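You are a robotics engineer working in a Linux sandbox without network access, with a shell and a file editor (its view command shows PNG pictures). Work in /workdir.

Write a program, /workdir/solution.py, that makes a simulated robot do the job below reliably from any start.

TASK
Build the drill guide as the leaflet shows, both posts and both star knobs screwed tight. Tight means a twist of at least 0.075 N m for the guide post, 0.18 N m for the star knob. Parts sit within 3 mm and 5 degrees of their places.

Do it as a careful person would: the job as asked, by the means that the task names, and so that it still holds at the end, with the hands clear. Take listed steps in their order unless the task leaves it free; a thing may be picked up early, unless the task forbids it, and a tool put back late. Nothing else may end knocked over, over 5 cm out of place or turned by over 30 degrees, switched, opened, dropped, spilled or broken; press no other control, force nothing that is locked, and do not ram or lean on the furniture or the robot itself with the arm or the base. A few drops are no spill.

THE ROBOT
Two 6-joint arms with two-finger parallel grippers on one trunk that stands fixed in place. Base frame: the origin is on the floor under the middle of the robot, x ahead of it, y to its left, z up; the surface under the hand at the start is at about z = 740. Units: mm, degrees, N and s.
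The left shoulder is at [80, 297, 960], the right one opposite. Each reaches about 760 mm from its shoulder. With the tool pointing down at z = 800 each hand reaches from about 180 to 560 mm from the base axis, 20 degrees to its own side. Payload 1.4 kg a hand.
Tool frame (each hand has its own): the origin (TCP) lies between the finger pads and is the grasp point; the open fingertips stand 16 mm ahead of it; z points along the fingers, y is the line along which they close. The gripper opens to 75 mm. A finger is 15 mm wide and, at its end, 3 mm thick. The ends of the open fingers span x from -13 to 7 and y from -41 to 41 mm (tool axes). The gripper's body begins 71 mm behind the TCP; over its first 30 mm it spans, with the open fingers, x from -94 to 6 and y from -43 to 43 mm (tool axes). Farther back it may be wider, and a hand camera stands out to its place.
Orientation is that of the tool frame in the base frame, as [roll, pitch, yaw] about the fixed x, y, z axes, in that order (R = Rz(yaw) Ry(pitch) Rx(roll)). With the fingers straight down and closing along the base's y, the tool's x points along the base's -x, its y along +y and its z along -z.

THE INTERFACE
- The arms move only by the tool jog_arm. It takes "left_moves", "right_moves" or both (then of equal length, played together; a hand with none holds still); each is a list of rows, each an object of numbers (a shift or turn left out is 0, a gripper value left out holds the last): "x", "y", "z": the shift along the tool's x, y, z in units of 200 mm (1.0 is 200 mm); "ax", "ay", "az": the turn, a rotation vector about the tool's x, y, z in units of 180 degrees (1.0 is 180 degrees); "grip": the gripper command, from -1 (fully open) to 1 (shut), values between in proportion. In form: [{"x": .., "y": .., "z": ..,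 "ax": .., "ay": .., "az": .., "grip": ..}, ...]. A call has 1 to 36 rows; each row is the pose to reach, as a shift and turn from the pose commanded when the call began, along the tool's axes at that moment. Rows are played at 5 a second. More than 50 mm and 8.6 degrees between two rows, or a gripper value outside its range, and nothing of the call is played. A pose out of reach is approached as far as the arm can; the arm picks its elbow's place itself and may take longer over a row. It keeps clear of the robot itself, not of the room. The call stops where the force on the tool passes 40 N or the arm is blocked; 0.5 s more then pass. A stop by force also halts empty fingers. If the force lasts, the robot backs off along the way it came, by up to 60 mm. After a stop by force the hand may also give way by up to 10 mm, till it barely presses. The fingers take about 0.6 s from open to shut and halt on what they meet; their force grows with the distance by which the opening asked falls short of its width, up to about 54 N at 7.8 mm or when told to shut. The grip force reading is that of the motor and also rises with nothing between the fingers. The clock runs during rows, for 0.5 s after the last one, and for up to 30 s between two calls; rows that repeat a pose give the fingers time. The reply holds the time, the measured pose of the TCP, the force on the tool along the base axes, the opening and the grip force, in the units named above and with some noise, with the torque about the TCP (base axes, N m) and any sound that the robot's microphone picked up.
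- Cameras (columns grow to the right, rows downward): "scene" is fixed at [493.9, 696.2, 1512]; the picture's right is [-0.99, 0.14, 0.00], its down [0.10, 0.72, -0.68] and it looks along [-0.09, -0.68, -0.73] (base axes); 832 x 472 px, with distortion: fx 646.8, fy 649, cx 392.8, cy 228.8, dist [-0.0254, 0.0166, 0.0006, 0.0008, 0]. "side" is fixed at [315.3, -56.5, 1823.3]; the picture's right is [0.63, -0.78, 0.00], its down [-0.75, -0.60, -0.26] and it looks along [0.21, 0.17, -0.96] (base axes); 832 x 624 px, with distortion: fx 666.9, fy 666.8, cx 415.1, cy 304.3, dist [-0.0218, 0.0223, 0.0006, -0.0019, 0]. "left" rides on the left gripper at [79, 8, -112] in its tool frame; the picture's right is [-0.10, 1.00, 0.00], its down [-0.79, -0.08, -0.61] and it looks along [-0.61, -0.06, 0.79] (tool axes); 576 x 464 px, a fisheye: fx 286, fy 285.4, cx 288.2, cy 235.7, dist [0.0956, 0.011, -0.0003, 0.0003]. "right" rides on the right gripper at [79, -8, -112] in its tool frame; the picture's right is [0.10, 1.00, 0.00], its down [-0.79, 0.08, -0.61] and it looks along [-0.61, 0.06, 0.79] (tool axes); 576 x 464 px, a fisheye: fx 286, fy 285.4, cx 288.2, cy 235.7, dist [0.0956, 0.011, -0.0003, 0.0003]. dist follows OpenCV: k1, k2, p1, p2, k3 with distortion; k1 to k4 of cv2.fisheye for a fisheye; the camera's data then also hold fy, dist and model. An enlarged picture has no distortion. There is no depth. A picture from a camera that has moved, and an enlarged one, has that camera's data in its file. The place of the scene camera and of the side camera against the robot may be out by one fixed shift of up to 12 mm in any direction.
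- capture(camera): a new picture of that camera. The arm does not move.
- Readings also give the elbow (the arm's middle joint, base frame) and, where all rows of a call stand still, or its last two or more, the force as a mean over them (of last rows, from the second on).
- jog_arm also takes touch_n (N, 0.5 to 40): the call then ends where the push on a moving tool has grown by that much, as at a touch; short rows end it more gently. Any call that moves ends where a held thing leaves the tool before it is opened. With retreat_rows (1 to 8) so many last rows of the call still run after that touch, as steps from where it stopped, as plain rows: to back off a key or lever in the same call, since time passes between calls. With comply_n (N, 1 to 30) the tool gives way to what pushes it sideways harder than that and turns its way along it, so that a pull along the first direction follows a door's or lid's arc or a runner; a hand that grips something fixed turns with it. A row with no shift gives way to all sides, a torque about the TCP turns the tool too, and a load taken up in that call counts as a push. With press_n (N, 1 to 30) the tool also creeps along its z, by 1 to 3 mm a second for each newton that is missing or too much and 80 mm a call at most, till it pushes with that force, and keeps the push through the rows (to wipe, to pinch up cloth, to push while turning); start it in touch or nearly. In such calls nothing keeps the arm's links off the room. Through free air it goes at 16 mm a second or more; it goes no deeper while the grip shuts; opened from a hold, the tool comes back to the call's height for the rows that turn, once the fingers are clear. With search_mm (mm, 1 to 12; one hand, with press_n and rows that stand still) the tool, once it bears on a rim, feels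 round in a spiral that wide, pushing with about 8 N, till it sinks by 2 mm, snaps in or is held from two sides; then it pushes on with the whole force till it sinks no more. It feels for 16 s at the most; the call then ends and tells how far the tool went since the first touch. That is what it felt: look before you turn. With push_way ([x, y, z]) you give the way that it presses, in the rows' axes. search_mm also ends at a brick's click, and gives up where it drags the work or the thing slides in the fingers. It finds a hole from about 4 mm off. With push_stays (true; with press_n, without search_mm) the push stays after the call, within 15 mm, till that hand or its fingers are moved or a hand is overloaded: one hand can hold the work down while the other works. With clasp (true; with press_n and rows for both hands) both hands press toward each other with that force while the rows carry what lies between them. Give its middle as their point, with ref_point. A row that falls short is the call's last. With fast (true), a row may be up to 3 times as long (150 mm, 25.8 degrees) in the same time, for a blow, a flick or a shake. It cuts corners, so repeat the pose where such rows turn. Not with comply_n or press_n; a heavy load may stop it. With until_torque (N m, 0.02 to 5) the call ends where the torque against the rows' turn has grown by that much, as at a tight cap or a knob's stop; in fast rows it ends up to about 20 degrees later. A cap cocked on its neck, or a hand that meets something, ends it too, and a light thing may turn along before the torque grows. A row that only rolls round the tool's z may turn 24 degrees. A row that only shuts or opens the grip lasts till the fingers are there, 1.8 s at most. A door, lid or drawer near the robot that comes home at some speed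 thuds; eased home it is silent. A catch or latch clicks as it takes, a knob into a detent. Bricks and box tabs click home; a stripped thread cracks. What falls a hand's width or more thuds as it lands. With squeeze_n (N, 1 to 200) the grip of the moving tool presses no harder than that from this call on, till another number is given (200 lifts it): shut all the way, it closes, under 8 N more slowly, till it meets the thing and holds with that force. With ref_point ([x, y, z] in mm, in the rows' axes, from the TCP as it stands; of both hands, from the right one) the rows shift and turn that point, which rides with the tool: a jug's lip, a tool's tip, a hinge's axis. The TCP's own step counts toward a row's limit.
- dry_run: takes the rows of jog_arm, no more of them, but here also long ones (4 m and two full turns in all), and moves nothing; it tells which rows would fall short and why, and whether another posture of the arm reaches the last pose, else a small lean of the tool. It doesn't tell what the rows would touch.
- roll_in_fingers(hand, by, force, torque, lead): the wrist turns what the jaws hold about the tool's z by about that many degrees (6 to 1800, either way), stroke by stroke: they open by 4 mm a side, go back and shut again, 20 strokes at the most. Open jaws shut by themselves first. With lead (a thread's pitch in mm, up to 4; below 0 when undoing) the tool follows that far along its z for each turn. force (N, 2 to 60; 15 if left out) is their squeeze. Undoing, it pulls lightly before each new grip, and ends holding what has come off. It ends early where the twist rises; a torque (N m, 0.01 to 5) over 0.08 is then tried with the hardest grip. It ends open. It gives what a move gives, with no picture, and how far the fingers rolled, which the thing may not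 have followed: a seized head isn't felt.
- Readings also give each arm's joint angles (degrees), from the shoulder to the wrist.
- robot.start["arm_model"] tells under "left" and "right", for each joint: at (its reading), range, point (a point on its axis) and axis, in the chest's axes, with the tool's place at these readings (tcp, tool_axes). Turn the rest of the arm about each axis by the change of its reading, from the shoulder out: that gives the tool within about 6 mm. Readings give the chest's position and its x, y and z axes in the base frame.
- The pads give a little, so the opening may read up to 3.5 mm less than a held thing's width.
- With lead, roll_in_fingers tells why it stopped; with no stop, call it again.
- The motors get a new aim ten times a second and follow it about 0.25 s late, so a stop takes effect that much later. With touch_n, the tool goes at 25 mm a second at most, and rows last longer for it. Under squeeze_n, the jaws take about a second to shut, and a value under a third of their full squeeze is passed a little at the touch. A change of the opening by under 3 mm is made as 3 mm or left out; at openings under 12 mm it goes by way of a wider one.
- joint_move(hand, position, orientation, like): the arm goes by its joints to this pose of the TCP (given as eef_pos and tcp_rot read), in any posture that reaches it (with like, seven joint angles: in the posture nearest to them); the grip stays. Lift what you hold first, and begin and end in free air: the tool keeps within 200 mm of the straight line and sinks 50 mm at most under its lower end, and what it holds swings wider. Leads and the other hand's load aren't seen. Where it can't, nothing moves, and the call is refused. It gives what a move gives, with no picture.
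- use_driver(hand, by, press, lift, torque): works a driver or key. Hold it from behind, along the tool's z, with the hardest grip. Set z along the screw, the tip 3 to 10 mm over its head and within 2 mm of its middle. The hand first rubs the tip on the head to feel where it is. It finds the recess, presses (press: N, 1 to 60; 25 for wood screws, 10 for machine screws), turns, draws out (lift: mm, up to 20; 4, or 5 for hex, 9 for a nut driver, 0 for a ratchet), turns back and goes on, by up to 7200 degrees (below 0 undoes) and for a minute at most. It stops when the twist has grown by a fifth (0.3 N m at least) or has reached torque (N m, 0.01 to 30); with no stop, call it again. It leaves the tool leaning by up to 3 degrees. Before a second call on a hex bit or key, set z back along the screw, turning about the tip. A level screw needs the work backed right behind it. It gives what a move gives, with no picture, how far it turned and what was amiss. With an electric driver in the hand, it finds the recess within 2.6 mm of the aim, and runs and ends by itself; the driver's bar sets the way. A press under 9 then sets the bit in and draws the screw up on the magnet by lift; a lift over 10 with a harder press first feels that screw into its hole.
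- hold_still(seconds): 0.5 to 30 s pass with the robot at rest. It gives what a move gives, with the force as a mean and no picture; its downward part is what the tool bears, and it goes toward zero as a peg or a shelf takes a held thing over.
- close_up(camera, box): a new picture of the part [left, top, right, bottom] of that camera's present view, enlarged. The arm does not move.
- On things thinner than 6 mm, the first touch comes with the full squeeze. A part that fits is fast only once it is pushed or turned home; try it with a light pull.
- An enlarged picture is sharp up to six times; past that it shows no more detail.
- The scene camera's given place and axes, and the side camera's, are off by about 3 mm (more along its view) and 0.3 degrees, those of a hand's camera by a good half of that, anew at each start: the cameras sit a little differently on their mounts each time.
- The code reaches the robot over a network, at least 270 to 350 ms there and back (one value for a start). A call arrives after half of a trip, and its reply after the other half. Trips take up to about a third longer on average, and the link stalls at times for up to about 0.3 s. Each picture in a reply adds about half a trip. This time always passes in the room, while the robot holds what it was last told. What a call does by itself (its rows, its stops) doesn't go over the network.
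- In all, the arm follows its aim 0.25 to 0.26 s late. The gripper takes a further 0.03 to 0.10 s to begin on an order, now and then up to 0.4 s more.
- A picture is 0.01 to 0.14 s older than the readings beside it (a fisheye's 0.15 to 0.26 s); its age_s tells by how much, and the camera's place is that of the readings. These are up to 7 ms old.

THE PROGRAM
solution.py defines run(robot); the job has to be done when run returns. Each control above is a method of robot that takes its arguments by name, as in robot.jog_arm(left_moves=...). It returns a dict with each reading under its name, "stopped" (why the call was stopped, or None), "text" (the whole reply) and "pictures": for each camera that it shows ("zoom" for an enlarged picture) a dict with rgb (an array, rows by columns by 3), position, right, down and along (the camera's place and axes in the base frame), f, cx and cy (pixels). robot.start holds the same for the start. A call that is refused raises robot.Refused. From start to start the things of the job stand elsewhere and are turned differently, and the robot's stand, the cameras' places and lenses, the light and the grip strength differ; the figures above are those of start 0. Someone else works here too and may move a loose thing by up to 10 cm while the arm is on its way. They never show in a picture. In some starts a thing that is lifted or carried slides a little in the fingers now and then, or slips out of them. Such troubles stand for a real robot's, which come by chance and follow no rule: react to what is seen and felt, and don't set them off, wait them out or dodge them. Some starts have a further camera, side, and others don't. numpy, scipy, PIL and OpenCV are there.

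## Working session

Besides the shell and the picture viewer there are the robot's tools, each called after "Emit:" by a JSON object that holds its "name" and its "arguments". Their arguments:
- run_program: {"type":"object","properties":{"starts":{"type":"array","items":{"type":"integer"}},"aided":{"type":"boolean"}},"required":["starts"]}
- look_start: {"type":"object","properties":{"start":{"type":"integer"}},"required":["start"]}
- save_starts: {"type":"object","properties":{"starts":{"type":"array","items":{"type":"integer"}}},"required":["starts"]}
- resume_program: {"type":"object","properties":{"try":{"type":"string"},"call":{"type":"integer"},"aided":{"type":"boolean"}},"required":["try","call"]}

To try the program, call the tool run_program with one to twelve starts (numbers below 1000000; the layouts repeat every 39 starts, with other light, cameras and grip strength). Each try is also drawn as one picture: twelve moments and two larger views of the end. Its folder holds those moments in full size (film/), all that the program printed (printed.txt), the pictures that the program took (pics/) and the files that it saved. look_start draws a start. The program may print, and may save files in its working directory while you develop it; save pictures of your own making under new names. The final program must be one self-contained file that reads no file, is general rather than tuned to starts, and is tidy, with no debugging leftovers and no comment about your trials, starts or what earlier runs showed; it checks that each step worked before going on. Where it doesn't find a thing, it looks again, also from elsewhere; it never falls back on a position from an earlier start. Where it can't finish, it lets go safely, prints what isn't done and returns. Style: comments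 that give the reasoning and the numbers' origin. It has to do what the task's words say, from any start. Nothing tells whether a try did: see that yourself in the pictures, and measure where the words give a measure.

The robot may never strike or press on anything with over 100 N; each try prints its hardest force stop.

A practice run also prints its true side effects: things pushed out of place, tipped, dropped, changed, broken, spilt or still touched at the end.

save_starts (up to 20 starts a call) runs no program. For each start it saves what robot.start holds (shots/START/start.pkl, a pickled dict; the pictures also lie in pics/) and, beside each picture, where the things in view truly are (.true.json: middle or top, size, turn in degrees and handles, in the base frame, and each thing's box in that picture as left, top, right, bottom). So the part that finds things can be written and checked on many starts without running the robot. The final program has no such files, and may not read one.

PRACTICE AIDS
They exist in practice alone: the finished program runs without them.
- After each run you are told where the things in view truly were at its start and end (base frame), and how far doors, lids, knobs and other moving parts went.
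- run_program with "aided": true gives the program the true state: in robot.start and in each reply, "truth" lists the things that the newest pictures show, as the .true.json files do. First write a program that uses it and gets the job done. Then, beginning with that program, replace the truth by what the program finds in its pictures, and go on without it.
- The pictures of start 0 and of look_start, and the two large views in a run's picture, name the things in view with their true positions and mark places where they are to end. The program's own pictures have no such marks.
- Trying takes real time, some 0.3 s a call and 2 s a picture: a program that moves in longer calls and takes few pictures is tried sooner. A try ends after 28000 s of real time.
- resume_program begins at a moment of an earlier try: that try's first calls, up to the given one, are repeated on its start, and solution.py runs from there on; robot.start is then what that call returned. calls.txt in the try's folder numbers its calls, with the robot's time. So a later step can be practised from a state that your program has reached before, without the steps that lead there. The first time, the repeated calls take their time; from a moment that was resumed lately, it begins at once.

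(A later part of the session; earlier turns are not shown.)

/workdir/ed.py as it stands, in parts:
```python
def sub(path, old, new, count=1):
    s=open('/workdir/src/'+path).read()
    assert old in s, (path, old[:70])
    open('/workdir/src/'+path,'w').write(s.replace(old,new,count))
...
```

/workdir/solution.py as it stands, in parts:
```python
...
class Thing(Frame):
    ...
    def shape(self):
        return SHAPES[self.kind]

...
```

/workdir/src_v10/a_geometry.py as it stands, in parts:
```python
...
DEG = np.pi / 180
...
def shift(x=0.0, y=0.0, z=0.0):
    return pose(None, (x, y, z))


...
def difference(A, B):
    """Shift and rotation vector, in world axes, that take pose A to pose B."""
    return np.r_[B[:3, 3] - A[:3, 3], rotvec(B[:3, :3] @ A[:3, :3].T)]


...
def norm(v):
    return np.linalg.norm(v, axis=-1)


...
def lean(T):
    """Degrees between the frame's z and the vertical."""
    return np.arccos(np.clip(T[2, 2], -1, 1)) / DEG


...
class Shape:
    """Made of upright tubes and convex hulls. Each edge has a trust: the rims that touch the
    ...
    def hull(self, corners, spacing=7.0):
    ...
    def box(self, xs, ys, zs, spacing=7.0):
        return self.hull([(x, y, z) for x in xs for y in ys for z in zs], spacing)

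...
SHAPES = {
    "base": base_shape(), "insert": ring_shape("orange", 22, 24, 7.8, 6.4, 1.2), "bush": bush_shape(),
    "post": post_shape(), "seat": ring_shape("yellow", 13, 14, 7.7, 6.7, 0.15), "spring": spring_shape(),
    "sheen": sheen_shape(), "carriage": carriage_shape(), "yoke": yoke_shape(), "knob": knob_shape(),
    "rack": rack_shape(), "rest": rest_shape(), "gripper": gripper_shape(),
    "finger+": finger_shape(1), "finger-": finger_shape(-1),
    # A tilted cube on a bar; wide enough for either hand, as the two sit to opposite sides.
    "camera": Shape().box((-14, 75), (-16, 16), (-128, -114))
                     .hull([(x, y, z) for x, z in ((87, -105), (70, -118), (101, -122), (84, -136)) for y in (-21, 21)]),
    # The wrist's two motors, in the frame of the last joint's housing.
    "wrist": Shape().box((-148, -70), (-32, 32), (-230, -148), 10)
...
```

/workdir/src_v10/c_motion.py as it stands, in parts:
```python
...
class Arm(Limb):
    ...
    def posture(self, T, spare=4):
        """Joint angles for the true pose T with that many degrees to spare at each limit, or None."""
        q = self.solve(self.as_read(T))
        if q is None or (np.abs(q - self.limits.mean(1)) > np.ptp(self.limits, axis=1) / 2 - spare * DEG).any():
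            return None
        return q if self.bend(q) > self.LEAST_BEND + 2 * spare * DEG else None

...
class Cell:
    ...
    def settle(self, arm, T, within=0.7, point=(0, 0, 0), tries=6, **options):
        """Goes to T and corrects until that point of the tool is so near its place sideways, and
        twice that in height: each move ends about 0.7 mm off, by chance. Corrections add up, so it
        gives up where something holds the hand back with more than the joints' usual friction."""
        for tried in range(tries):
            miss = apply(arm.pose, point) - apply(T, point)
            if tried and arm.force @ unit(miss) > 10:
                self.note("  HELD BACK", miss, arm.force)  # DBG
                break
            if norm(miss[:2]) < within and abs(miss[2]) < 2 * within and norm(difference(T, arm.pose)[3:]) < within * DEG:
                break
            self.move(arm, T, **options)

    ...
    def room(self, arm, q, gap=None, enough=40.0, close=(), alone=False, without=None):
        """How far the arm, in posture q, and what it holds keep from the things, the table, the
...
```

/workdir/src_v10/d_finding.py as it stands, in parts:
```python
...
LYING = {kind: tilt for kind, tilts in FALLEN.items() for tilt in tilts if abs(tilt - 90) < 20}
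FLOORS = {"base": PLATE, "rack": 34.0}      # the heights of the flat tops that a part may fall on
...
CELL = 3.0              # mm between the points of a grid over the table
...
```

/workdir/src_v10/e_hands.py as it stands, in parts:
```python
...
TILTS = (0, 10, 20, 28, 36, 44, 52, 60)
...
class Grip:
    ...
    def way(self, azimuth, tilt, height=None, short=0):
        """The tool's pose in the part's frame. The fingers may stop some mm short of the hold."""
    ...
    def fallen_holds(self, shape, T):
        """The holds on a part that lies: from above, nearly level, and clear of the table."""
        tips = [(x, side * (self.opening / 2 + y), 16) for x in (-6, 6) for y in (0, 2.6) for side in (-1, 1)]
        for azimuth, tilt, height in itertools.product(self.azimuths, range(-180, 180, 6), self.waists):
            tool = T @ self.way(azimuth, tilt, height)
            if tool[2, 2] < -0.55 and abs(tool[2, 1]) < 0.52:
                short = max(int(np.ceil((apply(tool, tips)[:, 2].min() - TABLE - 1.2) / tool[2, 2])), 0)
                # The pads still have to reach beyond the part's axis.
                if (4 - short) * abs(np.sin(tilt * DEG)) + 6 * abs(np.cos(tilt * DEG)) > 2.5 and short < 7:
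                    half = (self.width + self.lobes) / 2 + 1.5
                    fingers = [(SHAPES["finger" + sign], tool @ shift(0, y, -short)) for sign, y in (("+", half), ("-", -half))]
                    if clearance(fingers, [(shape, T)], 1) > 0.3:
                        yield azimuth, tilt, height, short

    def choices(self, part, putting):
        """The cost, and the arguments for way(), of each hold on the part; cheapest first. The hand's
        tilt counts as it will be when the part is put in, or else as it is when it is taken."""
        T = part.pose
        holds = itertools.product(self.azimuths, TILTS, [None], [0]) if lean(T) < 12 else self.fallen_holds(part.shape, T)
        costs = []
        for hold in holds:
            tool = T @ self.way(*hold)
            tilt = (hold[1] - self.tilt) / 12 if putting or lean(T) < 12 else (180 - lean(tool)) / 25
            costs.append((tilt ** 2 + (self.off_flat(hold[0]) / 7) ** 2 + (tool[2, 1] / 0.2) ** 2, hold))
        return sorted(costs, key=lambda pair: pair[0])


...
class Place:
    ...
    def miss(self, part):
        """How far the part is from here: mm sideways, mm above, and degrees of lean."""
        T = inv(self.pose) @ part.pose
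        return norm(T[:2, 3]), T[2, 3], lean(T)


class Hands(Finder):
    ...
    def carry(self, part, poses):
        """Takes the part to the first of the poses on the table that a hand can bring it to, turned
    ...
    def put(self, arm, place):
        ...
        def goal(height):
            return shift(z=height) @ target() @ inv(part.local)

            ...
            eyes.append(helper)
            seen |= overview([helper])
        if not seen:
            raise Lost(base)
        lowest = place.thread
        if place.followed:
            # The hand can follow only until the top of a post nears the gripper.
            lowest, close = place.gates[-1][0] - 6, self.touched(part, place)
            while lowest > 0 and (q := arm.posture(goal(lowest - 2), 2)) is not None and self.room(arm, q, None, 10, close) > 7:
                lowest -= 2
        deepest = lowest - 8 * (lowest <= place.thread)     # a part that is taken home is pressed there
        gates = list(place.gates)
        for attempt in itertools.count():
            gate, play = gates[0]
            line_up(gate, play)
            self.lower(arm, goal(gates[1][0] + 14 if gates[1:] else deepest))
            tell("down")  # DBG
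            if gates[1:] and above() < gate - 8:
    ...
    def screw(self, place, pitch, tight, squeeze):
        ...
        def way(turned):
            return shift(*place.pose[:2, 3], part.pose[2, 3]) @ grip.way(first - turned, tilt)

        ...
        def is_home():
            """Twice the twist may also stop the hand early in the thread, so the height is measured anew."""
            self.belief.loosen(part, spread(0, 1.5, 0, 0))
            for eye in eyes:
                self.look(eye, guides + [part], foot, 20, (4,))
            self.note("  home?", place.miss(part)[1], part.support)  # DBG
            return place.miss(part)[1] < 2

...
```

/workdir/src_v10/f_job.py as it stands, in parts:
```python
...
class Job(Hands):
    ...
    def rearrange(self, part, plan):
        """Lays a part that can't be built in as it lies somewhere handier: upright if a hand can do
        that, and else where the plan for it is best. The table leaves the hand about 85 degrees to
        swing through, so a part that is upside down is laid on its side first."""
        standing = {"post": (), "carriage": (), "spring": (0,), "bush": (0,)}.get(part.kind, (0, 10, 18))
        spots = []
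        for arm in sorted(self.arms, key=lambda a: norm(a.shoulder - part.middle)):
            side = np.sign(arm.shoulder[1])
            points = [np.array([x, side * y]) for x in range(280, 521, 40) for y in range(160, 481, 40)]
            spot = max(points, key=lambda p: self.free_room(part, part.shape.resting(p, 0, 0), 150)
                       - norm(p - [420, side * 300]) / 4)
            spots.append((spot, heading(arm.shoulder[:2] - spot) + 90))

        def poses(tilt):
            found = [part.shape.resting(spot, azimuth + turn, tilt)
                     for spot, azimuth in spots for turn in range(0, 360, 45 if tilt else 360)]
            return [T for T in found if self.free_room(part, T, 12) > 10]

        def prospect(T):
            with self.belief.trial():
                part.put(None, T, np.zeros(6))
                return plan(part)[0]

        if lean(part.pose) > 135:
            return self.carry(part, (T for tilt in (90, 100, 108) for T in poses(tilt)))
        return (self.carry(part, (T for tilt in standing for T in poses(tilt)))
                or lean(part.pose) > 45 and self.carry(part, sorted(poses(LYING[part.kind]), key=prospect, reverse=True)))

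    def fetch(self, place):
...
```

```bash
cd /workdir; sed -n '/^class Fit/,$p' solution.py | sed -n '/for reach in (7, 5/,/^# Moving and looking/p'; grep -v '# DBG$' src/d_finding.py | head -c 27000
```

```text
        for reach in (7, 5, 4, 3, 3, 2, 2):
            pixels, normals, trust, motion = self.outline()
            inside = self.view.within(pixels)
            if inside.sum() < 12:
                self.support = 0.0
                return self
            normals, trust = normals[inside], trust[inside]
            offsets, clarity = self.view.nearest_edges(pixels[inside], normals, reach)
            # Neighbouring points err alike, so all of them count as 30 at the most.
            error = np.hypot(0.3, 0.12 * self.scale) * max(1, reach / 4)
            weights = trust * clarity * min(0.4, 30 / trust.sum()) / error ** 2
            near = max(0.35 * reach, 0.3 * self.scale)
            misses = self.solve(np.einsum("ni,nij->nj", normals, motion[inside]), offsets, weights, near)
            self.support = (trust * clarity / (1 + (misses / (1.5 * near)) ** 4)).sum() / trust.sum()
            self.count = trust.sum()
        return self

    def colour_share(self, colours=tuple(View.TINTS)):
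        """The share of the pixels inside the thing's outline that have its colour, if that is one of these."""
        view, shape, world, camera = self.original, self.thing.shape, self.thing.pose, self.camera.pose
        if shape.colour not in colours:
            return 1.0
        outline = view.pixels_of(apply(world, shape.skin))
        low, high = outline.min(0).clip(1), outline.max(0).clip(1, [view.width - 2, view.height - 2])
        pixels = np.stack(np.meshgrid(*np.linspace(low, high, 25).T), 2).reshape(-1, 2).round()
        pixels = pixels[view.within(pixels, 0)]
        eye, rays = camera[:3, 3], view.rays(pixels) @ camera[:3, :3].T
        far = norm(apply(world, shape.bounds[0]) - eye)
        inside = hidden(eye + rays * (far + shape.bounds[2]), eye, [(shape, world)], -0.5)
        inside &= ~hidden(eye + rays * far, eye, self.blockers())
        columns, rows = pixels[inside].astype(int).T
        return view.painted(shape.colour)[rows, columns].mean() if len(rows) > 10 else 0.3

    def keep(self):
        cov = self.belief.cov - self.gained
        self.belief.cov = (cov + cov.T) / 2


# ---------------------------------------------------------------------------------------------
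# Moving and looking


# ---------------------------------------------------------------------------------------------
# Finding the things on the table
# ---------------------------------------------------------------------------------------------

COUNTS = {"base": 1, "carriage": 1, "yoke": 1, "insert": 1, "seat": 2, "knob": 2, "spring": 2,
          "rack": 1, "bush": 1, "post": 2}
RACK_SLOTS = (("post", 0, 6), ("post", -65, 6), ("bush", 60, 14))   # x along the rack, and z
REST_HEIGHT = 14.0      # of the carriage's lowest point, as it lies on its rest
# The tilts at which a part may come to lie after a fall: leaning on something, on its side, upside
# down. Springs and the yoke are the same either way up.
FALLEN = {"base": [], "carriage": [20, 90], "yoke": [], "insert": [25, 90, 155, 180], "seat": [25, 90, 155, 180],
          "knob": [25, 55, 90, 180], "spring": [65, 90], "bush": [45, 80, 180], "post": [90]}
LYING = {kind: tilt for kind, tilts in FALLEN.items() for tilt in tilts if abs(tilt - 90) < 20}
FLOORS = {"base": PLATE, "rack": 34.0}      # the heights of the flat tops that a part may fall on
Fallen = collections.namedtuple("Fallen", "kind near radius")      # and where it is likely to lie
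SURE = 0.5              # chance likenesses seldom get a support this high
CELL = 3.0              # mm between the points of a grid over the table
GRID = np.stack(np.meshgrid(np.arange(101, 860, CELL), np.arange(-630, 630, CELL), TABLE), 3)[:, :, 0]
REACH = 720.0           # beyond this from both shoulders nothing can be picked up

# Poses to look from: x, y (to the hand's own side), azimuth and tilt. The camera sees from about
# the tilt to 40 degrees beyond it, so the first two cover the table's near and far half.
LOOKOUTS = ((360, 215, 0, 8), (450, 200, 0, 26), (400, 60, -20, 15), (400, 400, 0, 15),
            (290, 250, 0, 0), (480, 60, -25, 30), (480, 380, 20, 30))
LOOKOUT_HEIGHT = 1030.0     # 85 mm over the finished guide


class Finder(Cell):
    def in_reach(self, points):
        far = np.min([norm((points - arm.shoulder)[..., :2]) for arm in self.arms], 0)
        return (far < REACH) & (points[..., 0] > 120)

    def loose(self, kind):
        """The things of that kind that are neither built in nor held."""
        return [t for t in self.of_kind(kind) if not t.fitted and t.parent not in self.arms]

    def all_found(self, kind):
        return len(self.of_kind(kind)) == COUNTS[kind] and all(t.proof > SURE for t in self.loose(kind))

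    def unexplained(self, view, points, seen, but=()):
        """Which of the points show neither the robot nor a thing that is surely there, but for those named."""
        arm, eye = view.arm, view.arm.camera.pose[:3, 3]
        known = [(t.shape, t.pose) for t in self.things if t not in but
                 and (t in seen or t.root.proof > SURE or t.parent in seen + self.arms or t.kind == "rest")]
        return ~(hidden(points, eye, arm.solids()[:3], 3) | hidden(points, eye, known, 4)
                 | hidden(points, eye, self.other(arm).solids(), 25))

    def amid_table(self, view, patch, seen):
        """Whether mostly table shows round a patch of the picture. Round the leaflet's drawings it
        doesn't: the table keeps its tint within 0.12 even in shadow, and paper is 0.18 or more off."""
        inner, outer = (cv2.dilate(np.uint8(patch), np.ones((size, size))) for size in (5, 15))
        ring = np.argwhere(outer > inner)
        ring = ring[self.unexplained(view, view.on_level(ring[:, ::-1], TABLE), seen)]
        return (norm(view.tint[tuple(ring.T)] - view.arm.table_tint) < 0.15).sum() >= 0.5 * len(ring)

    def blob_guesses(self, view, mask, kinds, seen, fallen):
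        """Takes the largest unexplained patch that has the size of one of these kinds out of the
        mask, and returns each kind that it might be, with its pose."""
        # What has fallen may lie on the base or on the rack, unless it is of the base's own colour.
        stands = [t for t in self.things if t.kind in FLOORS and fallen and fallen.kind in kinds and "base" not in kinds]
        behind = stands + self.of_kind("rest") * (bool(fallen) and "knob" not in kinds)     # its shadows are black
        mask[rows, columns] = self.unexplained(view, view.on_level(np.c_[columns, rows], TABLE), seen, behind)
        count, labels = cv2.connectedComponents(cv2.morphologyEx(np.uint8(mask), cv2.MORPH_CLOSE, np.ones((3, 3))))
        sizes = np.bincount(labels.ravel())
        for label in sorted((i for i in range(1, count) if sizes[i] > 20), key=lambda i: -sizes[i]):
            blob, guesses = np.argwhere(labels == label)[:, ::-1], []
            centre = view.on_level([blob.mean(0)], TABLE)
            floor = max([0] + [FLOORS[t.kind] for t in stands if t.shape.distance(
                apply(inv(t.pose), view.on_level([blob.mean(0)], TABLE + FLOORS[t.kind] + 8) - 10 * UP))[0] < 0])
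            for kind in kinds:
                shape, postures = SHAPES[kind], [(0, 0)] * (kind != "bush" and not floor)
                if fallen and kind == fallen.kind and norm((centre[0] - fallen.near)[:2]) < fallen.radius:
                    postures += [(0, 3)] + [
                        (turn, tilt) for tilt in FALLEN[kind] for turn in range(0, 360, 30 if tilt < 180 else 360)
                        if turn % 180 == 90 or kind != "spring"]
                for turn, tilt in postures:
                    raised = shift(z=floor + REST_HEIGHT * (kind == "carriage" and not tilt))
                    level = apply(raised @ shape.resting(UP, 0, tilt), shape.coloured)[:, 2].mean()
                    spots = view.on_level(blob, level)[:, :2]
                    longest = np.linalg.eigh(np.cov(spots.T))[1][:, 1]
                    T = raised @ shape.resting(spots.mean(0), heading(longest) + turn, tilt)
                    area = ConvexHull(view.pixels_of(apply(T, shape.coloured))).volume
                    if self.in_reach(T[:3, 3]) and 0.2 < len(blob) / area < 1.7:
                        guesses.append((kind, T))
            # The carriage is raised, and may show against the leaflet.
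            if guesses and ("carriage" in kinds or self.amid_table(view, labels == label, seen)):
                mask[labels == label] = False
                return guesses
        return []

    def laid_flat(self, view, image, height, seen, but=()):
        """The image as if it showed the grid at that height over the table, and where that is unexplained."""
        points = GRID.reshape(-1, 3) + height * UP
        pixels = view.pixels_of(points)
        usable = view.within(pixels, 8)
        usable[usable] = self.unexplained(view, points[usable], seen, but)
        flat = cv2.remap(image, np.float32(pixels).reshape(len(GRID), -1, 2), None, cv2.INTER_LINEAR)
        return flat, usable.reshape(GRID.shape[:2])

    def peaks(self, scores, least, apart):
        """The three best places of the grid, each with the index of its best score."""
        best = scores.max(0) * self.in_reach(GRID)
        for _ in range(3):
            at = np.unravel_index(best.argmax(), best.shape)
            if best[at] > least:
                yield GRID[at], scores.argmax(0)[at]
            best[norm(GRID - GRID[at]) < apart] = 0

    def post_guesses(self, view, seen):
        """A fallen post may lie across other things, so it is sought as a straight grey streak with
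        other hues 12 mm to either side."""
        low = [t for t in self.things if t.middle[2] < TABLE + 33 and t.kind != "post"]
        tint, usable = self.laid_flat(view, view.tint - view.arm.table_tint, 10, seen, low)
        grey, scores = usable & (tint[..., 1] > 0.05) & (np.abs(tint[..., 0]) < 0.3), []
        for turn in range(0, 180, 3):
            along, across = spun(turn)[:2, :2].T
            flanks = [cv2.warpAffine(tint, np.c_[np.eye(2), side / CELL * across], tint.shape[1::-1]) for side in (-12, 12)]
            contrast = np.minimum(*(norm(tint - flank) for flank in flanks))
            line = cv2.line(np.zeros((57, 57), np.float32), *np.round(28 + np.outer([-28, 28], along)).astype(int).tolist(), 1.0)
            scores.append(cv2.filter2D(np.float32(grey * contrast / (contrast + 0.1)), -1, line / line.sum()))
        for point, i in self.peaks(np.array(scores), 0.25, 70):
            yield [("post", shift(z=4) @ SHAPES["post"].resting(point, 3 * i + turn, 90) @ shift(z=run))
                   for turn in (-90, 90) for run in (-20, 0, 20)]

    def rack_guesses(self, view, seen):
        """The rack is of the table's own colour, so it is sought by its outline: the picture is laid
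        flat at the heights of its top and its foot, and a rectangle is slid over both."""
        length, width, height = 2 * SHAPES["rack"].bounds[1]
        half, slopes = 36, []
        for z in (height, 0):
            flat, usable = self.laid_flat(view, view.log.mean(2), z, seen)
            slopes.append([cv2.Sobel(flat, -1, *order) / 8 * usable for order in ((1, 0), (0, 1))])
        scores = np.zeros((45, *GRID.shape[:2]))
        for i, (turn, sides) in itertools.product(range(45), ((0, (length, width)), (90, (width, length)))):
            T, lines = spun(4 * i + turn), np.zeros((2 * half + 1,) * 2, np.float32)
            for side in (-1, 1):
                ends = apply(T, np.c_[np.array([(-1, side), (1, side)]) * sides / 2, [0, 0]])
                cv2.line(lines, *np.round(ends[:, :2] / CELL + half).astype(int).tolist(), 1.0)
            lines *= sides[0] / (length + width) / lines.sum()
            for weight, (gx, gy) in zip((1, 0.5), slopes):
                clear = (np.abs(gx * T[0, 1] + gy * T[1, 1]) - np.abs(gx * T[0, 0] + gy * T[1, 0])).clip(0)
                scores[i] += weight * cv2.filter2D(np.float32(clear / (clear + 0.03)), -1, lines)
        for point, i in self.peaks(scores * (GRID[..., 0] > 260), 0.25, 15):
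            yield [("rack", shift(*point) @ spun(4 * i + turn)) for turn in (0, 180)]

    def enter(self, kind, T, seen):
        """Lists a thing at a rough pose: as a known one that was near there, as the least sure one if
        all of its kind are known already, and else as a new one. Returns it and what stands in it."""
        sigma = spread(100, 0.1, 0.05, {"rack": 3, "knob": 15}.get(kind, 8) * bool(SHAPES[kind].period))
        if lean(T) > 1:     # it has fallen, and may lie on something
            sigma = spread(100, 4, 3, 3 if kind == "post" else 10)
        near = [t for t in self.loose(kind) if t not in seen and norm(t.pose[:3, 3] - T[:3, 3]) < 25]
        if near or len(self.of_kind(kind)) == COUNTS[kind]:
            thing = min(near or self.loose(kind), key=lambda t: t.proof)
            thing.proof *= not near
            flipped = kind == "base" and thing.pose[:3, 0] @ T[:3, 0] < 0
            thing.put(None, T @ spun(180 * flipped), np.zeros(6))
        else:
            thing = Thing(self.belief, kind, None, T, np.zeros(6))
            self.things = self.things + [thing] + [
                Thing(self.belief, part, thing, shift(x, 0, z), spread(0.7, 0.3, 1.5 * (part == "post"), 0))
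                for part, x, z in RACK_SLOTS if kind == "rack"]
        thing.loosen(sigma)
        if kind == "knob" and lean(T) > 1:      # it rolls, and stops with its lobes anywhere
            self.belief.loosen(thing, spread(0, 0, 0, 15))
        return [thing] + [t for t in self.things if t.parent is thing]

    def let_rest(self, part):
        """One view tells the height of a fallen part only to about 6 mm. But each half of it that seems
        to be in the surface under it, or hardly above that, rests on it."""
        skin = part.shape.skin
        floor = max([0] + [FLOORS[t.kind] for t in self.things if t.kind in FLOORS and (
            np.abs(apply(inv(t.pose) @ part.pose, skin))[:, :2] < t.shape.bounds[1][:2] + 5).all()])
        upper = skin[:, 2] > part.shape.bounds[0][2]
        for half in sorted((skin[upper], skin[~upper]), key=lambda half: apply(part.pose, half)[:, 2].min()):
            up = part.pose[2, :3]
            lowest = half[(half @ up).argmin()]
            height = apply(part.pose, lowest)[2] - TABLE - floor
            if height < 3:
                self.belief.observe(np.r_[up, cross(lowest, up)] @ part.sway(), -height, 0.3)

    def plausible(self, view, part):
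        """Whether a thing whose outline fits the view may truly be there."""
        skin, blockers = apply(part.pose, part.shape.skin), functools.partial(self.blockers, view.arm, part)
        # A sliver of an outline fits almost any edge, so nearly half of the thing has to show.
        shown = view.within(view.pixels_of(skin)) & ~hidden(skin, view.arm.camera.pose[:3, 3], blockers(), -1)
        # Small things also fit the lettering on the base, but for their colour.
        painted = lean(part.pose) < 1 or Fit(view, part, blockers).colour_share(("black", "steel")) > 0.33
        work = [t for t in self.things if t is not part and (t.fitted or t.kind == "base" and t.proof > SURE)]
        inside = np.any([t.shape.distance(apply(inv(t.pose), skin)) < -1.5 for t in work], 0)
        return shown.mean() > 0.45 and painted and inside.mean() < 0.1

    def choose(self, view, part, poses, sigma):
        """Gives a fallen part the one of these poses that the view fits best, if it fits any. Sigma has
        the errors of each in its columns, in the room's axes."""
        def support(T):
            part.put(None, T, adjoint(inv(T) @ shift(*apply(T, part.shape.bounds[0]))) @ sigma)
            return part.support if self.fit(view, [part]) else 0

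        supports = []
        for T in poses:
            with self.belief.trial():
                supports.append(support(T))
        return any(supports) and support(poses[np.argmax(supports)]) > 0

    def identify(self, arm, guesses, seen):
        """Tries the guesses in one enlarged picture. Enters the best and returns it, if it matches."""
        points = [apply(T, SHAPES[kind].skin) for kind, T in guesses]
        points += [apply(T, [(-65, 0, POST_LENGTH)]) for kind, T in guesses if kind == "rack"]
        view = self.picture(arm, np.vstack(points), 15)
        best, things = (0, None), self.things
        for kind, T in guesses:
            # With more freedom a fallen thing fits a little better, and only a dropped one is likely to lie.
            dropped = len(self.of_kind(kind)) < COUNTS[kind] or any(t.lies for t in self.loose(kind))
            handicap = 0.05 * (lean(T) > 1) + 0.15 * (lean(T) > 1 and not dropped)
            with self.belief.trial():
                group = self.enter(kind, T, seen)
                least = max(0.42, group[0].proof + 0.08)
                found = self.fit(view, group if kind == "rack" else group[:1], 0.3)
                support = sum(t.support for t in found) / (len(group) if kind == "rack" else 1)
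                if group[0] in found and support - handicap > max(least, best[0]) and self.plausible(view, group[0]):
                    best = support - handicap, (kind, T)
            self.things = things
        if best[1] is None:
            return []
        kind, T = best[1]
        group = self.enter(kind, T, seen)
        self.fit(view, group, 0.3)
        if group[0].lies and kind != "post":     # it looks much the same end for end
            view = self.picture(arm, apply(group[0].pose, group[0].shape.skin), 30)
            self.choose(view, group[0], [group[0].pose, group[0].end_for_end], np.diag(spread(4, 3, 2, 2)))
        if lean(T) > 1 and kind != "post":
            self.let_rest(group[0])
        if kind == "carriage" and lean(T) < 1:
            for rest in self.of_kind("rest"):
                self.forget(rest)
            self.things = self.things + [
                Thing(self.belief, "rest", None, shift(z=-REST_HEIGHT) @ group[0].pose, np.zeros(6))]
        return group

    def scan(self, arm, fallen=None):
        """Looks over the table: checks the known things, and enters new and moved ones. What may have
        fallen is also sought lying. Returns the things that it saw."""
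        view = self.picture(arm)
        if arm.table_tint is None:
            # From a lookout, the middle of the picture's upper half is nearly all table.
            arm.table_tint = np.median(view.tint[60:200, 160:420], (0, 1))
        standing = [t for t in self.things if t.kind != "rest" and t.parent not in self.arms]
        seen = self.fit(view, sorted(standing, key=lambda t: (t.kind != "base", t.parent is not None)))
        for thing in standing:
            # Before a doubtful thing is sought elsewhere, its own place gets a closer look.
            if (thing.proof < SURE and not thing.fitted and view.within(view.pixels_of([thing.middle]), 20)[0]
                    and not hidden(thing.middle[None], arm.camera.pose[:3, 3], arm.solids()[:3])[0]):
                seen += self.look(arm, [thing], border=20, doubts=(4,))

        def seek(*kinds):
            mask = view.painted(SHAPES[kinds[0]].colour)
            for _ in range(6):
                wanted = [kind for kind in kinds if not self.all_found(kind)]
                guesses = wanted and self.blob_guesses(view, mask, wanted, seen, fallen)
                if not guesses:
                    break
                seen.extend(self.identify(arm, guesses, seen))

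        # The base comes first: its outline also tells how the camera truly stands to the table.
        seek("base", "carriage")
        for kind in ("yoke", "insert", "seat"):
            seek(kind)
        if all(rack.missed and len(self.family(rack)) > 1 for rack in self.of_kind("rack")):
            for guesses in self.rack_guesses(view, seen):
                seen += self.identify(arm, guesses, seen)
                if any(t.kind == "rack" for t in seen):
                    break
        seek("knob", "spring")
        if fallen and fallen.kind == "post":
            for guesses in self.post_guesses(view, seen):
                if not self.all_found("post"):
                    seen += self.identify(arm, guesses, seen)
        elif fallen and SHAPES[fallen.kind].colour == "steel":
            seek(fallen.kind)
        return seen

    def lookouts(self):
        """The arms and poses to look over the table from."""
        for x, y, azimuth, tilt in LOOKOUTS:
            for arm in self.arms[::-1]:
                side = np.sign(arm.shoulder[1])
                yield arm, tool_pose((x, y * side, LOOKOUT_HEIGHT), azimuth * side, tilt)

    def park(self, arm):
        """Takes the hand out of the other's way, high up at its own side."""
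        side = np.sign(arm.shoulder[1])
        T = tool_pose((330, 400 * side, LOOKOUT_HEIGHT), 20 * side, 10)
        if norm(arm.pose[:3, 3] - T[:3, 3]) > 30:
            self.travel(arm, T)

    def go_looking(self, arm, T):
        """Goes to a lookout; False if there is no room."""
        q = arm.posture(T, 0)
        if q is None or self.room(arm, q, alone=True) < 25:
            return False
        with contextlib.suppress(Blocked):
            if self.room(arm, q) < 30:
                self.park(self.other(arm))
            self.travel(arm, T, None if arm.held else 75)
            return True
        return False

    def watch_from_aside(self, helper, points, things, keep_off, line=None):
        """Brings the free hand's camera to see the points from across a line: by default that of the other
        hand's view, whose shapes at work are keep_off. False, with the hand parked, if there is no such place."""
        middle = points.mean(0)
        line = unit((middle - self.other(helper).camera.pose[:3, 3] if line is None else line) * [1, 1, 0])
        solids = self.other(helper).solids() + self.fixtures
        solids += [(t.shape, t.pose) for t in self.things if t not in things]
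        rated = []
        for azimuth, dip, far in itertools.product(range(-120, 121, 12), (15, 25, 38, 52), (220, 275, 330, 390)):
            way = apply(spun(azimuth), [np.cos(dip * DEG), 0, -np.sin(dip * DEG)])
            # The points are to appear 20 degrees above the picture's middle, clear of the fingers.
            T = tool_pose((0, 0, 0), azimuth, 90 - dip - 18)
            T = shift(*(middle - far * way - apply(T, helper.mount[:3, 3]))) @ T
            q = helper.posture(T)
            if q is not None and q[2] < 148 * DEG:      # folded farther, the arm meets the trunk
                across = abs(cross(line, unit(way * [1, 1, 0]))[2])
                rated.append((min(across, 0.95) - abs(dip - 25) / 150 - far / 600 - 0.05 * abs(q[5])
                              - hidden(points, middle - far * way, solids).mean(), T, q))
        blocked = []
        for _, T, q in sorted(rated, key=lambda r: -r[0]):
            if (len(blocked) < 5 and all(norm(q - other) > 25 * DEG for other in blocked)
                    and self.room(helper, q, 75) > 25 and clearance(helper.solids(q, 75), keep_off, 45) >= 45):
                with contextlib.suppress(Blocked):
                    self.travel(helper, T, 75, persist=False)
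                    return True
                blocked.append(q)
        self.park(helper)
        return False

    def from_aside(self, points, things, line):
        """Brings one hand after the other, the nearer first, to see the points from across the line."""
        for arm in sorted(self.arms, key=lambda a: norm(a.shoulder - points.mean(0))):
            self.park(self.other(arm))
            if self.watch_from_aside(arm, points, things, [], line):
                yield arm

    def find_ends(self, view, post):
        """The outline tells little of a post's place along its axis. But along it the picture changes just at
        the ends and at the two shoulders, and it is grey on the threads but mostly not beyond them."""
        runs, axis = np.arange(-200, 200, 0.5), post.pose[:3, 2]
        across = unit(cross(axis, view.arm.camera.pose[:3, 3] - post.middle))
        points = post.middle + runs[:, None] * axis + np.linspace(-2, 2, 5)[:, None, None] * across
        pixels = np.float32(view.pixels_of(points.reshape(-1, 3))).reshape(5, -1, 2)
        log, tint = (cv2.remap(image, pixels, None, cv2.INTER_LINEAR, borderMode=cv2.BORDER_REPLICATE)
                     for image in (view.log, view.tint))
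        change = norm(gaussian_filter1d(log, 3, axis=1, order=1)).mean(0)
        change /= change + 0.015
        grey = np.exp(-(norm(tint - np.median(tint[:, np.abs(runs) < 40], (0, 1))) / 0.13) ** 2).mean(0)
        marks = np.array([0, POST_FOOT, POST_SHOULDER, POST_LENGTH])
        ends = np.r_[3:12:2, POST_LENGTH - np.r_[3:12:2]]

        def rating(run, scale):
            def mean(profile, heights):
                return np.interp(run + scale * (heights - POST_LENGTH / 2), runs, profile).mean()
            return (mean(change, marks) - mean(change, np.linspace(20, 148, 50))
                    + (mean(grey, ends) - mean(grey, ends + 14 * np.sign(ends - 90))) / 2)

        rated = [(rating(run, scale), run, scale)
                 for run in range(-70, 71) for size in np.linspace(0.8, 1.24, 34) for scale in (-size, size)]
        _, run, scale = max(rated)
        return shift(*(run * axis)) @ (post.pose if scale > 0 else post.end_for_end)

    def look_across(self, post):
        """From above, a fallen post tells only the plane that it shares with the eye: it may lean on something,
        by up to 20 degrees, and its ends are hard to tell. A look from its side shows both."""
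        ray, line = unit(post.eye - post.middle), post.pose[:3, 2]
        sigma = np.c_[np.r_[15 * ray, 0, 0, 0], np.r_[0, 0, 0, 10.5 * DEG * unit(cross(line, ray))],
                      np.r_[6 * line, 0, 0, 0], np.diag(spread(1.5, 1, 0.5, 0.5))]
        poses = [shift(*(8 * ray + run * line)) @ post.pose for run in (-40, -20, 0, 20, 40)]
        points = post.middle + 10 * UP + np.linspace(-120, 120, 25)[:, None] * line
        for arm in self.from_aside(points, [post], line):
            view = self.picture(arm, points, 35)
            self.fit(view, [t for t in self.things if t.kind in FLOORS])
            if self.choose(view, post, poses, sigma):
                post.put(None, self.find_ends(view, post), spread(1.5, 1.5, 1, 1))
                self.fit(view, [post], 0.3)
                post.loosen(spread(2, 3, 1.5, 1))
                self.let_rest(post)
                return

    def survey(self):
        """Finds all things, from as many lookouts as it takes."""
        for i, (arm, T) in enumerate(self.lookouts()):
            if i >= 4 and all(self.all_found(kind) for kind in COUNTS if kind != "rack"):
                break
            if self.go_looking(arm, T):
                if arm.table_tint is None:
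                    self.calibrate(arm)
                self.scan(arm)

    def search(self, kind, near):
        """Looks for all loose things of that kind from one lookout after another, the nearest first."""
        def distance(lookout):
            """With some chance in it, so that a search that is repeated gets other views."""
            return norm(apply(lookout[1], (-100, 0, 260))[:2] - near[:2]) + self.random.uniform(0, 80)

        # A fallen part that was missed may fit the same wrong pose again, so it is sought afresh.
        for thing in self.loose(kind):
            if thing.lies and not thing.proof:
                self.forget(thing)
        for i, (arm, T) in enumerate(sorted(self.lookouts(), key=distance)):
            if self.go_looking(arm, T):
                self.scan(arm, Fallen(kind, near, 250 + 50 * i))
            if self.all_found(kind):
                break
        if all(thing.proof < SURE / 2 for thing in self.loose(kind)):
            raise Failed("the %s is nowhere to be seen" % kind)
        for thing in self.loose(kind):
            if thing.proof < SURE / 2:
                self.forget(thing)
            elif thing.lies and kind == "post":
                self.look_across(thing)
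```

```bash
cd /workdir; cp solution.py /tmp/before.py; cat > /tmp/e.py <<'EOF'
from ed import sub
sub('a_geometry.py','''    "camera": Shape().box((-14, 75), (-16, 16), (-128, -114))
                     .hull([(x, y, z) for x, z in ((87, -105), (70, -118), (101, -122), (84, -136)) for y in (-21, 21)]),''',
'''    "camera": Shape().box((-14, 75), (-16, 16), (-128, -114))
                     .hull([(x, y, z) for x, z in ((87, -105), (70, -118), (101, -122), (84, -136))
                            for y in (-21, 21)]),''')
sub('c_motion.py','''            if norm(miss[:2]) < within and abs(miss[2]) < 2 * within and norm(difference(T, arm.pose)[3:]) < within * DEG:
''','''            askew = norm(difference(T, arm.pose)[3:])
            if norm(miss[:2]) < within and abs(miss[2]) < 2 * within and askew < within * DEG:
''')
sub('d_finding.py','''        stands = [t for t in self.things if t.kind in FLOORS and fallen and fallen.kind in kinds and "base" not in kinds]
''','''        stands = [t for t in self.things
                  if t.kind in FLOORS and fallen and fallen.kind in kinds and "base" not in kinds]
''')
sub('d_finding.py','''            flanks = [cv2.warpAffine(tint, np.c_[np.eye(2), side / CELL * across], tint.shape[1::-1]) for side in (-12, 12)]
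''','''            flanks = [cv2.warpAffine(tint, np.c_[np.eye(2), side / CELL * across], tint.shape[1::-1])
                      for side in (-12, 12)]
''')
sub('d_finding.py','''            line = cv2.line(np.zeros((57, 57), np.float32), *np.round(28 + np.outer([-28, 28], along)).astype(int).tolist(), 1.0)
''','''            ends = np.round(28 + np.outer([-28, 28], along)).astype(int).tolist()
            line = cv2.line(np.zeros((57, 57), np.float32), *ends, 1.0)
''')
sub('e_hands.py','''                    fingers = [(SHAPES["finger" + sign], tool @ shift(0, y, -short)) for sign, y in (("+", half), ("-", -half))]
''','''                    fingers = [(SHAPES["finger" + sign], tool @ shift(0, y, -short))
                               for sign, y in (("+", half), ("-", -half))]
''')
sub('e_hands.py','''        holds = itertools.product(self.azimuths, TILTS, [None], [0]) if lean(T) < 12 else self.fallen_holds(part.shape, T)
        costs = []
        for hold in holds:
            tool = T @ self.way(*hold)
            tilt = (hold[1] - self.tilt) / 12 if putting or lean(T) < 12 else (180 - lean(tool)) / 25
''','''        upright = lean(T) < 12
        holds = itertools.product(self.azimuths, TILTS, [None], [0]) if upright else self.fallen_holds(part.shape, T)
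        costs = []
        for hold in holds:
            tool = T @ self.way(*hold)
            tilt = (hold[1] - self.tilt) / 12 if putting or upright else (180 - lean(tool)) / 25
''')
sub('e_hands.py','''            while lowest > 0 and (q := arm.posture(goal(lowest - 2), 2)) is not None and self.room(arm, q, None, 10, close) > 7:
''','''            while (lowest > 0 and (q := arm.posture(goal(lowest - 2), 2)) is not None
                   and self.room(arm, q, None, 10, close) > 7):
''')
sub('f_job.py','''        return (self.carry(part, (T for tilt in standing for T in poses(tilt)))
                or lean(part.pose) > 45 and self.carry(part, sorted(poses(LYING[part.kind]), key=prospect, reverse=True)))
''','''        if self.carry(part, (T for tilt in standing for T in poses(tilt))):
            return True
        return lean(part.pose) > 45 and self.carry(part, sorted(poses(LYING[part.kind]), key=prospect, reverse=True))
''')
sub('e_hands.py','''"""Twice the twist may also stop the hand early in the thread, so the height is measured anew."""''',
 '''"""The joints' friction may pass for a rising twist early in the thread, so the height is measured."""''')
EOF
PYTHONPATH=. python3 /tmp/e.py && ./build.sh && python3 final.py && diff /tmp/before.py solution.py | grep -c '^[<>]'; python3 -c "import solution"; grep -n -i -E "trial|start [0-9]|run [0-9]|earlier|debug|open\(|pickle|json|truth" solution.py; md5sum solution.py; cp solution.py solution_v2.py
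```

```text
2588 lines; longest 120 over120: 0
33
622:    def trial(self):
1358:                with self.belief.trial():
1608:            with self.belief.trial():
1622:            with self.belief.trial():
2034:            with self.belief.trial():
2310:                with self.belief.trial():
2501:            with self.belief.trial():
8e358660cc1b58ee346e00156f400298  solution.py
```

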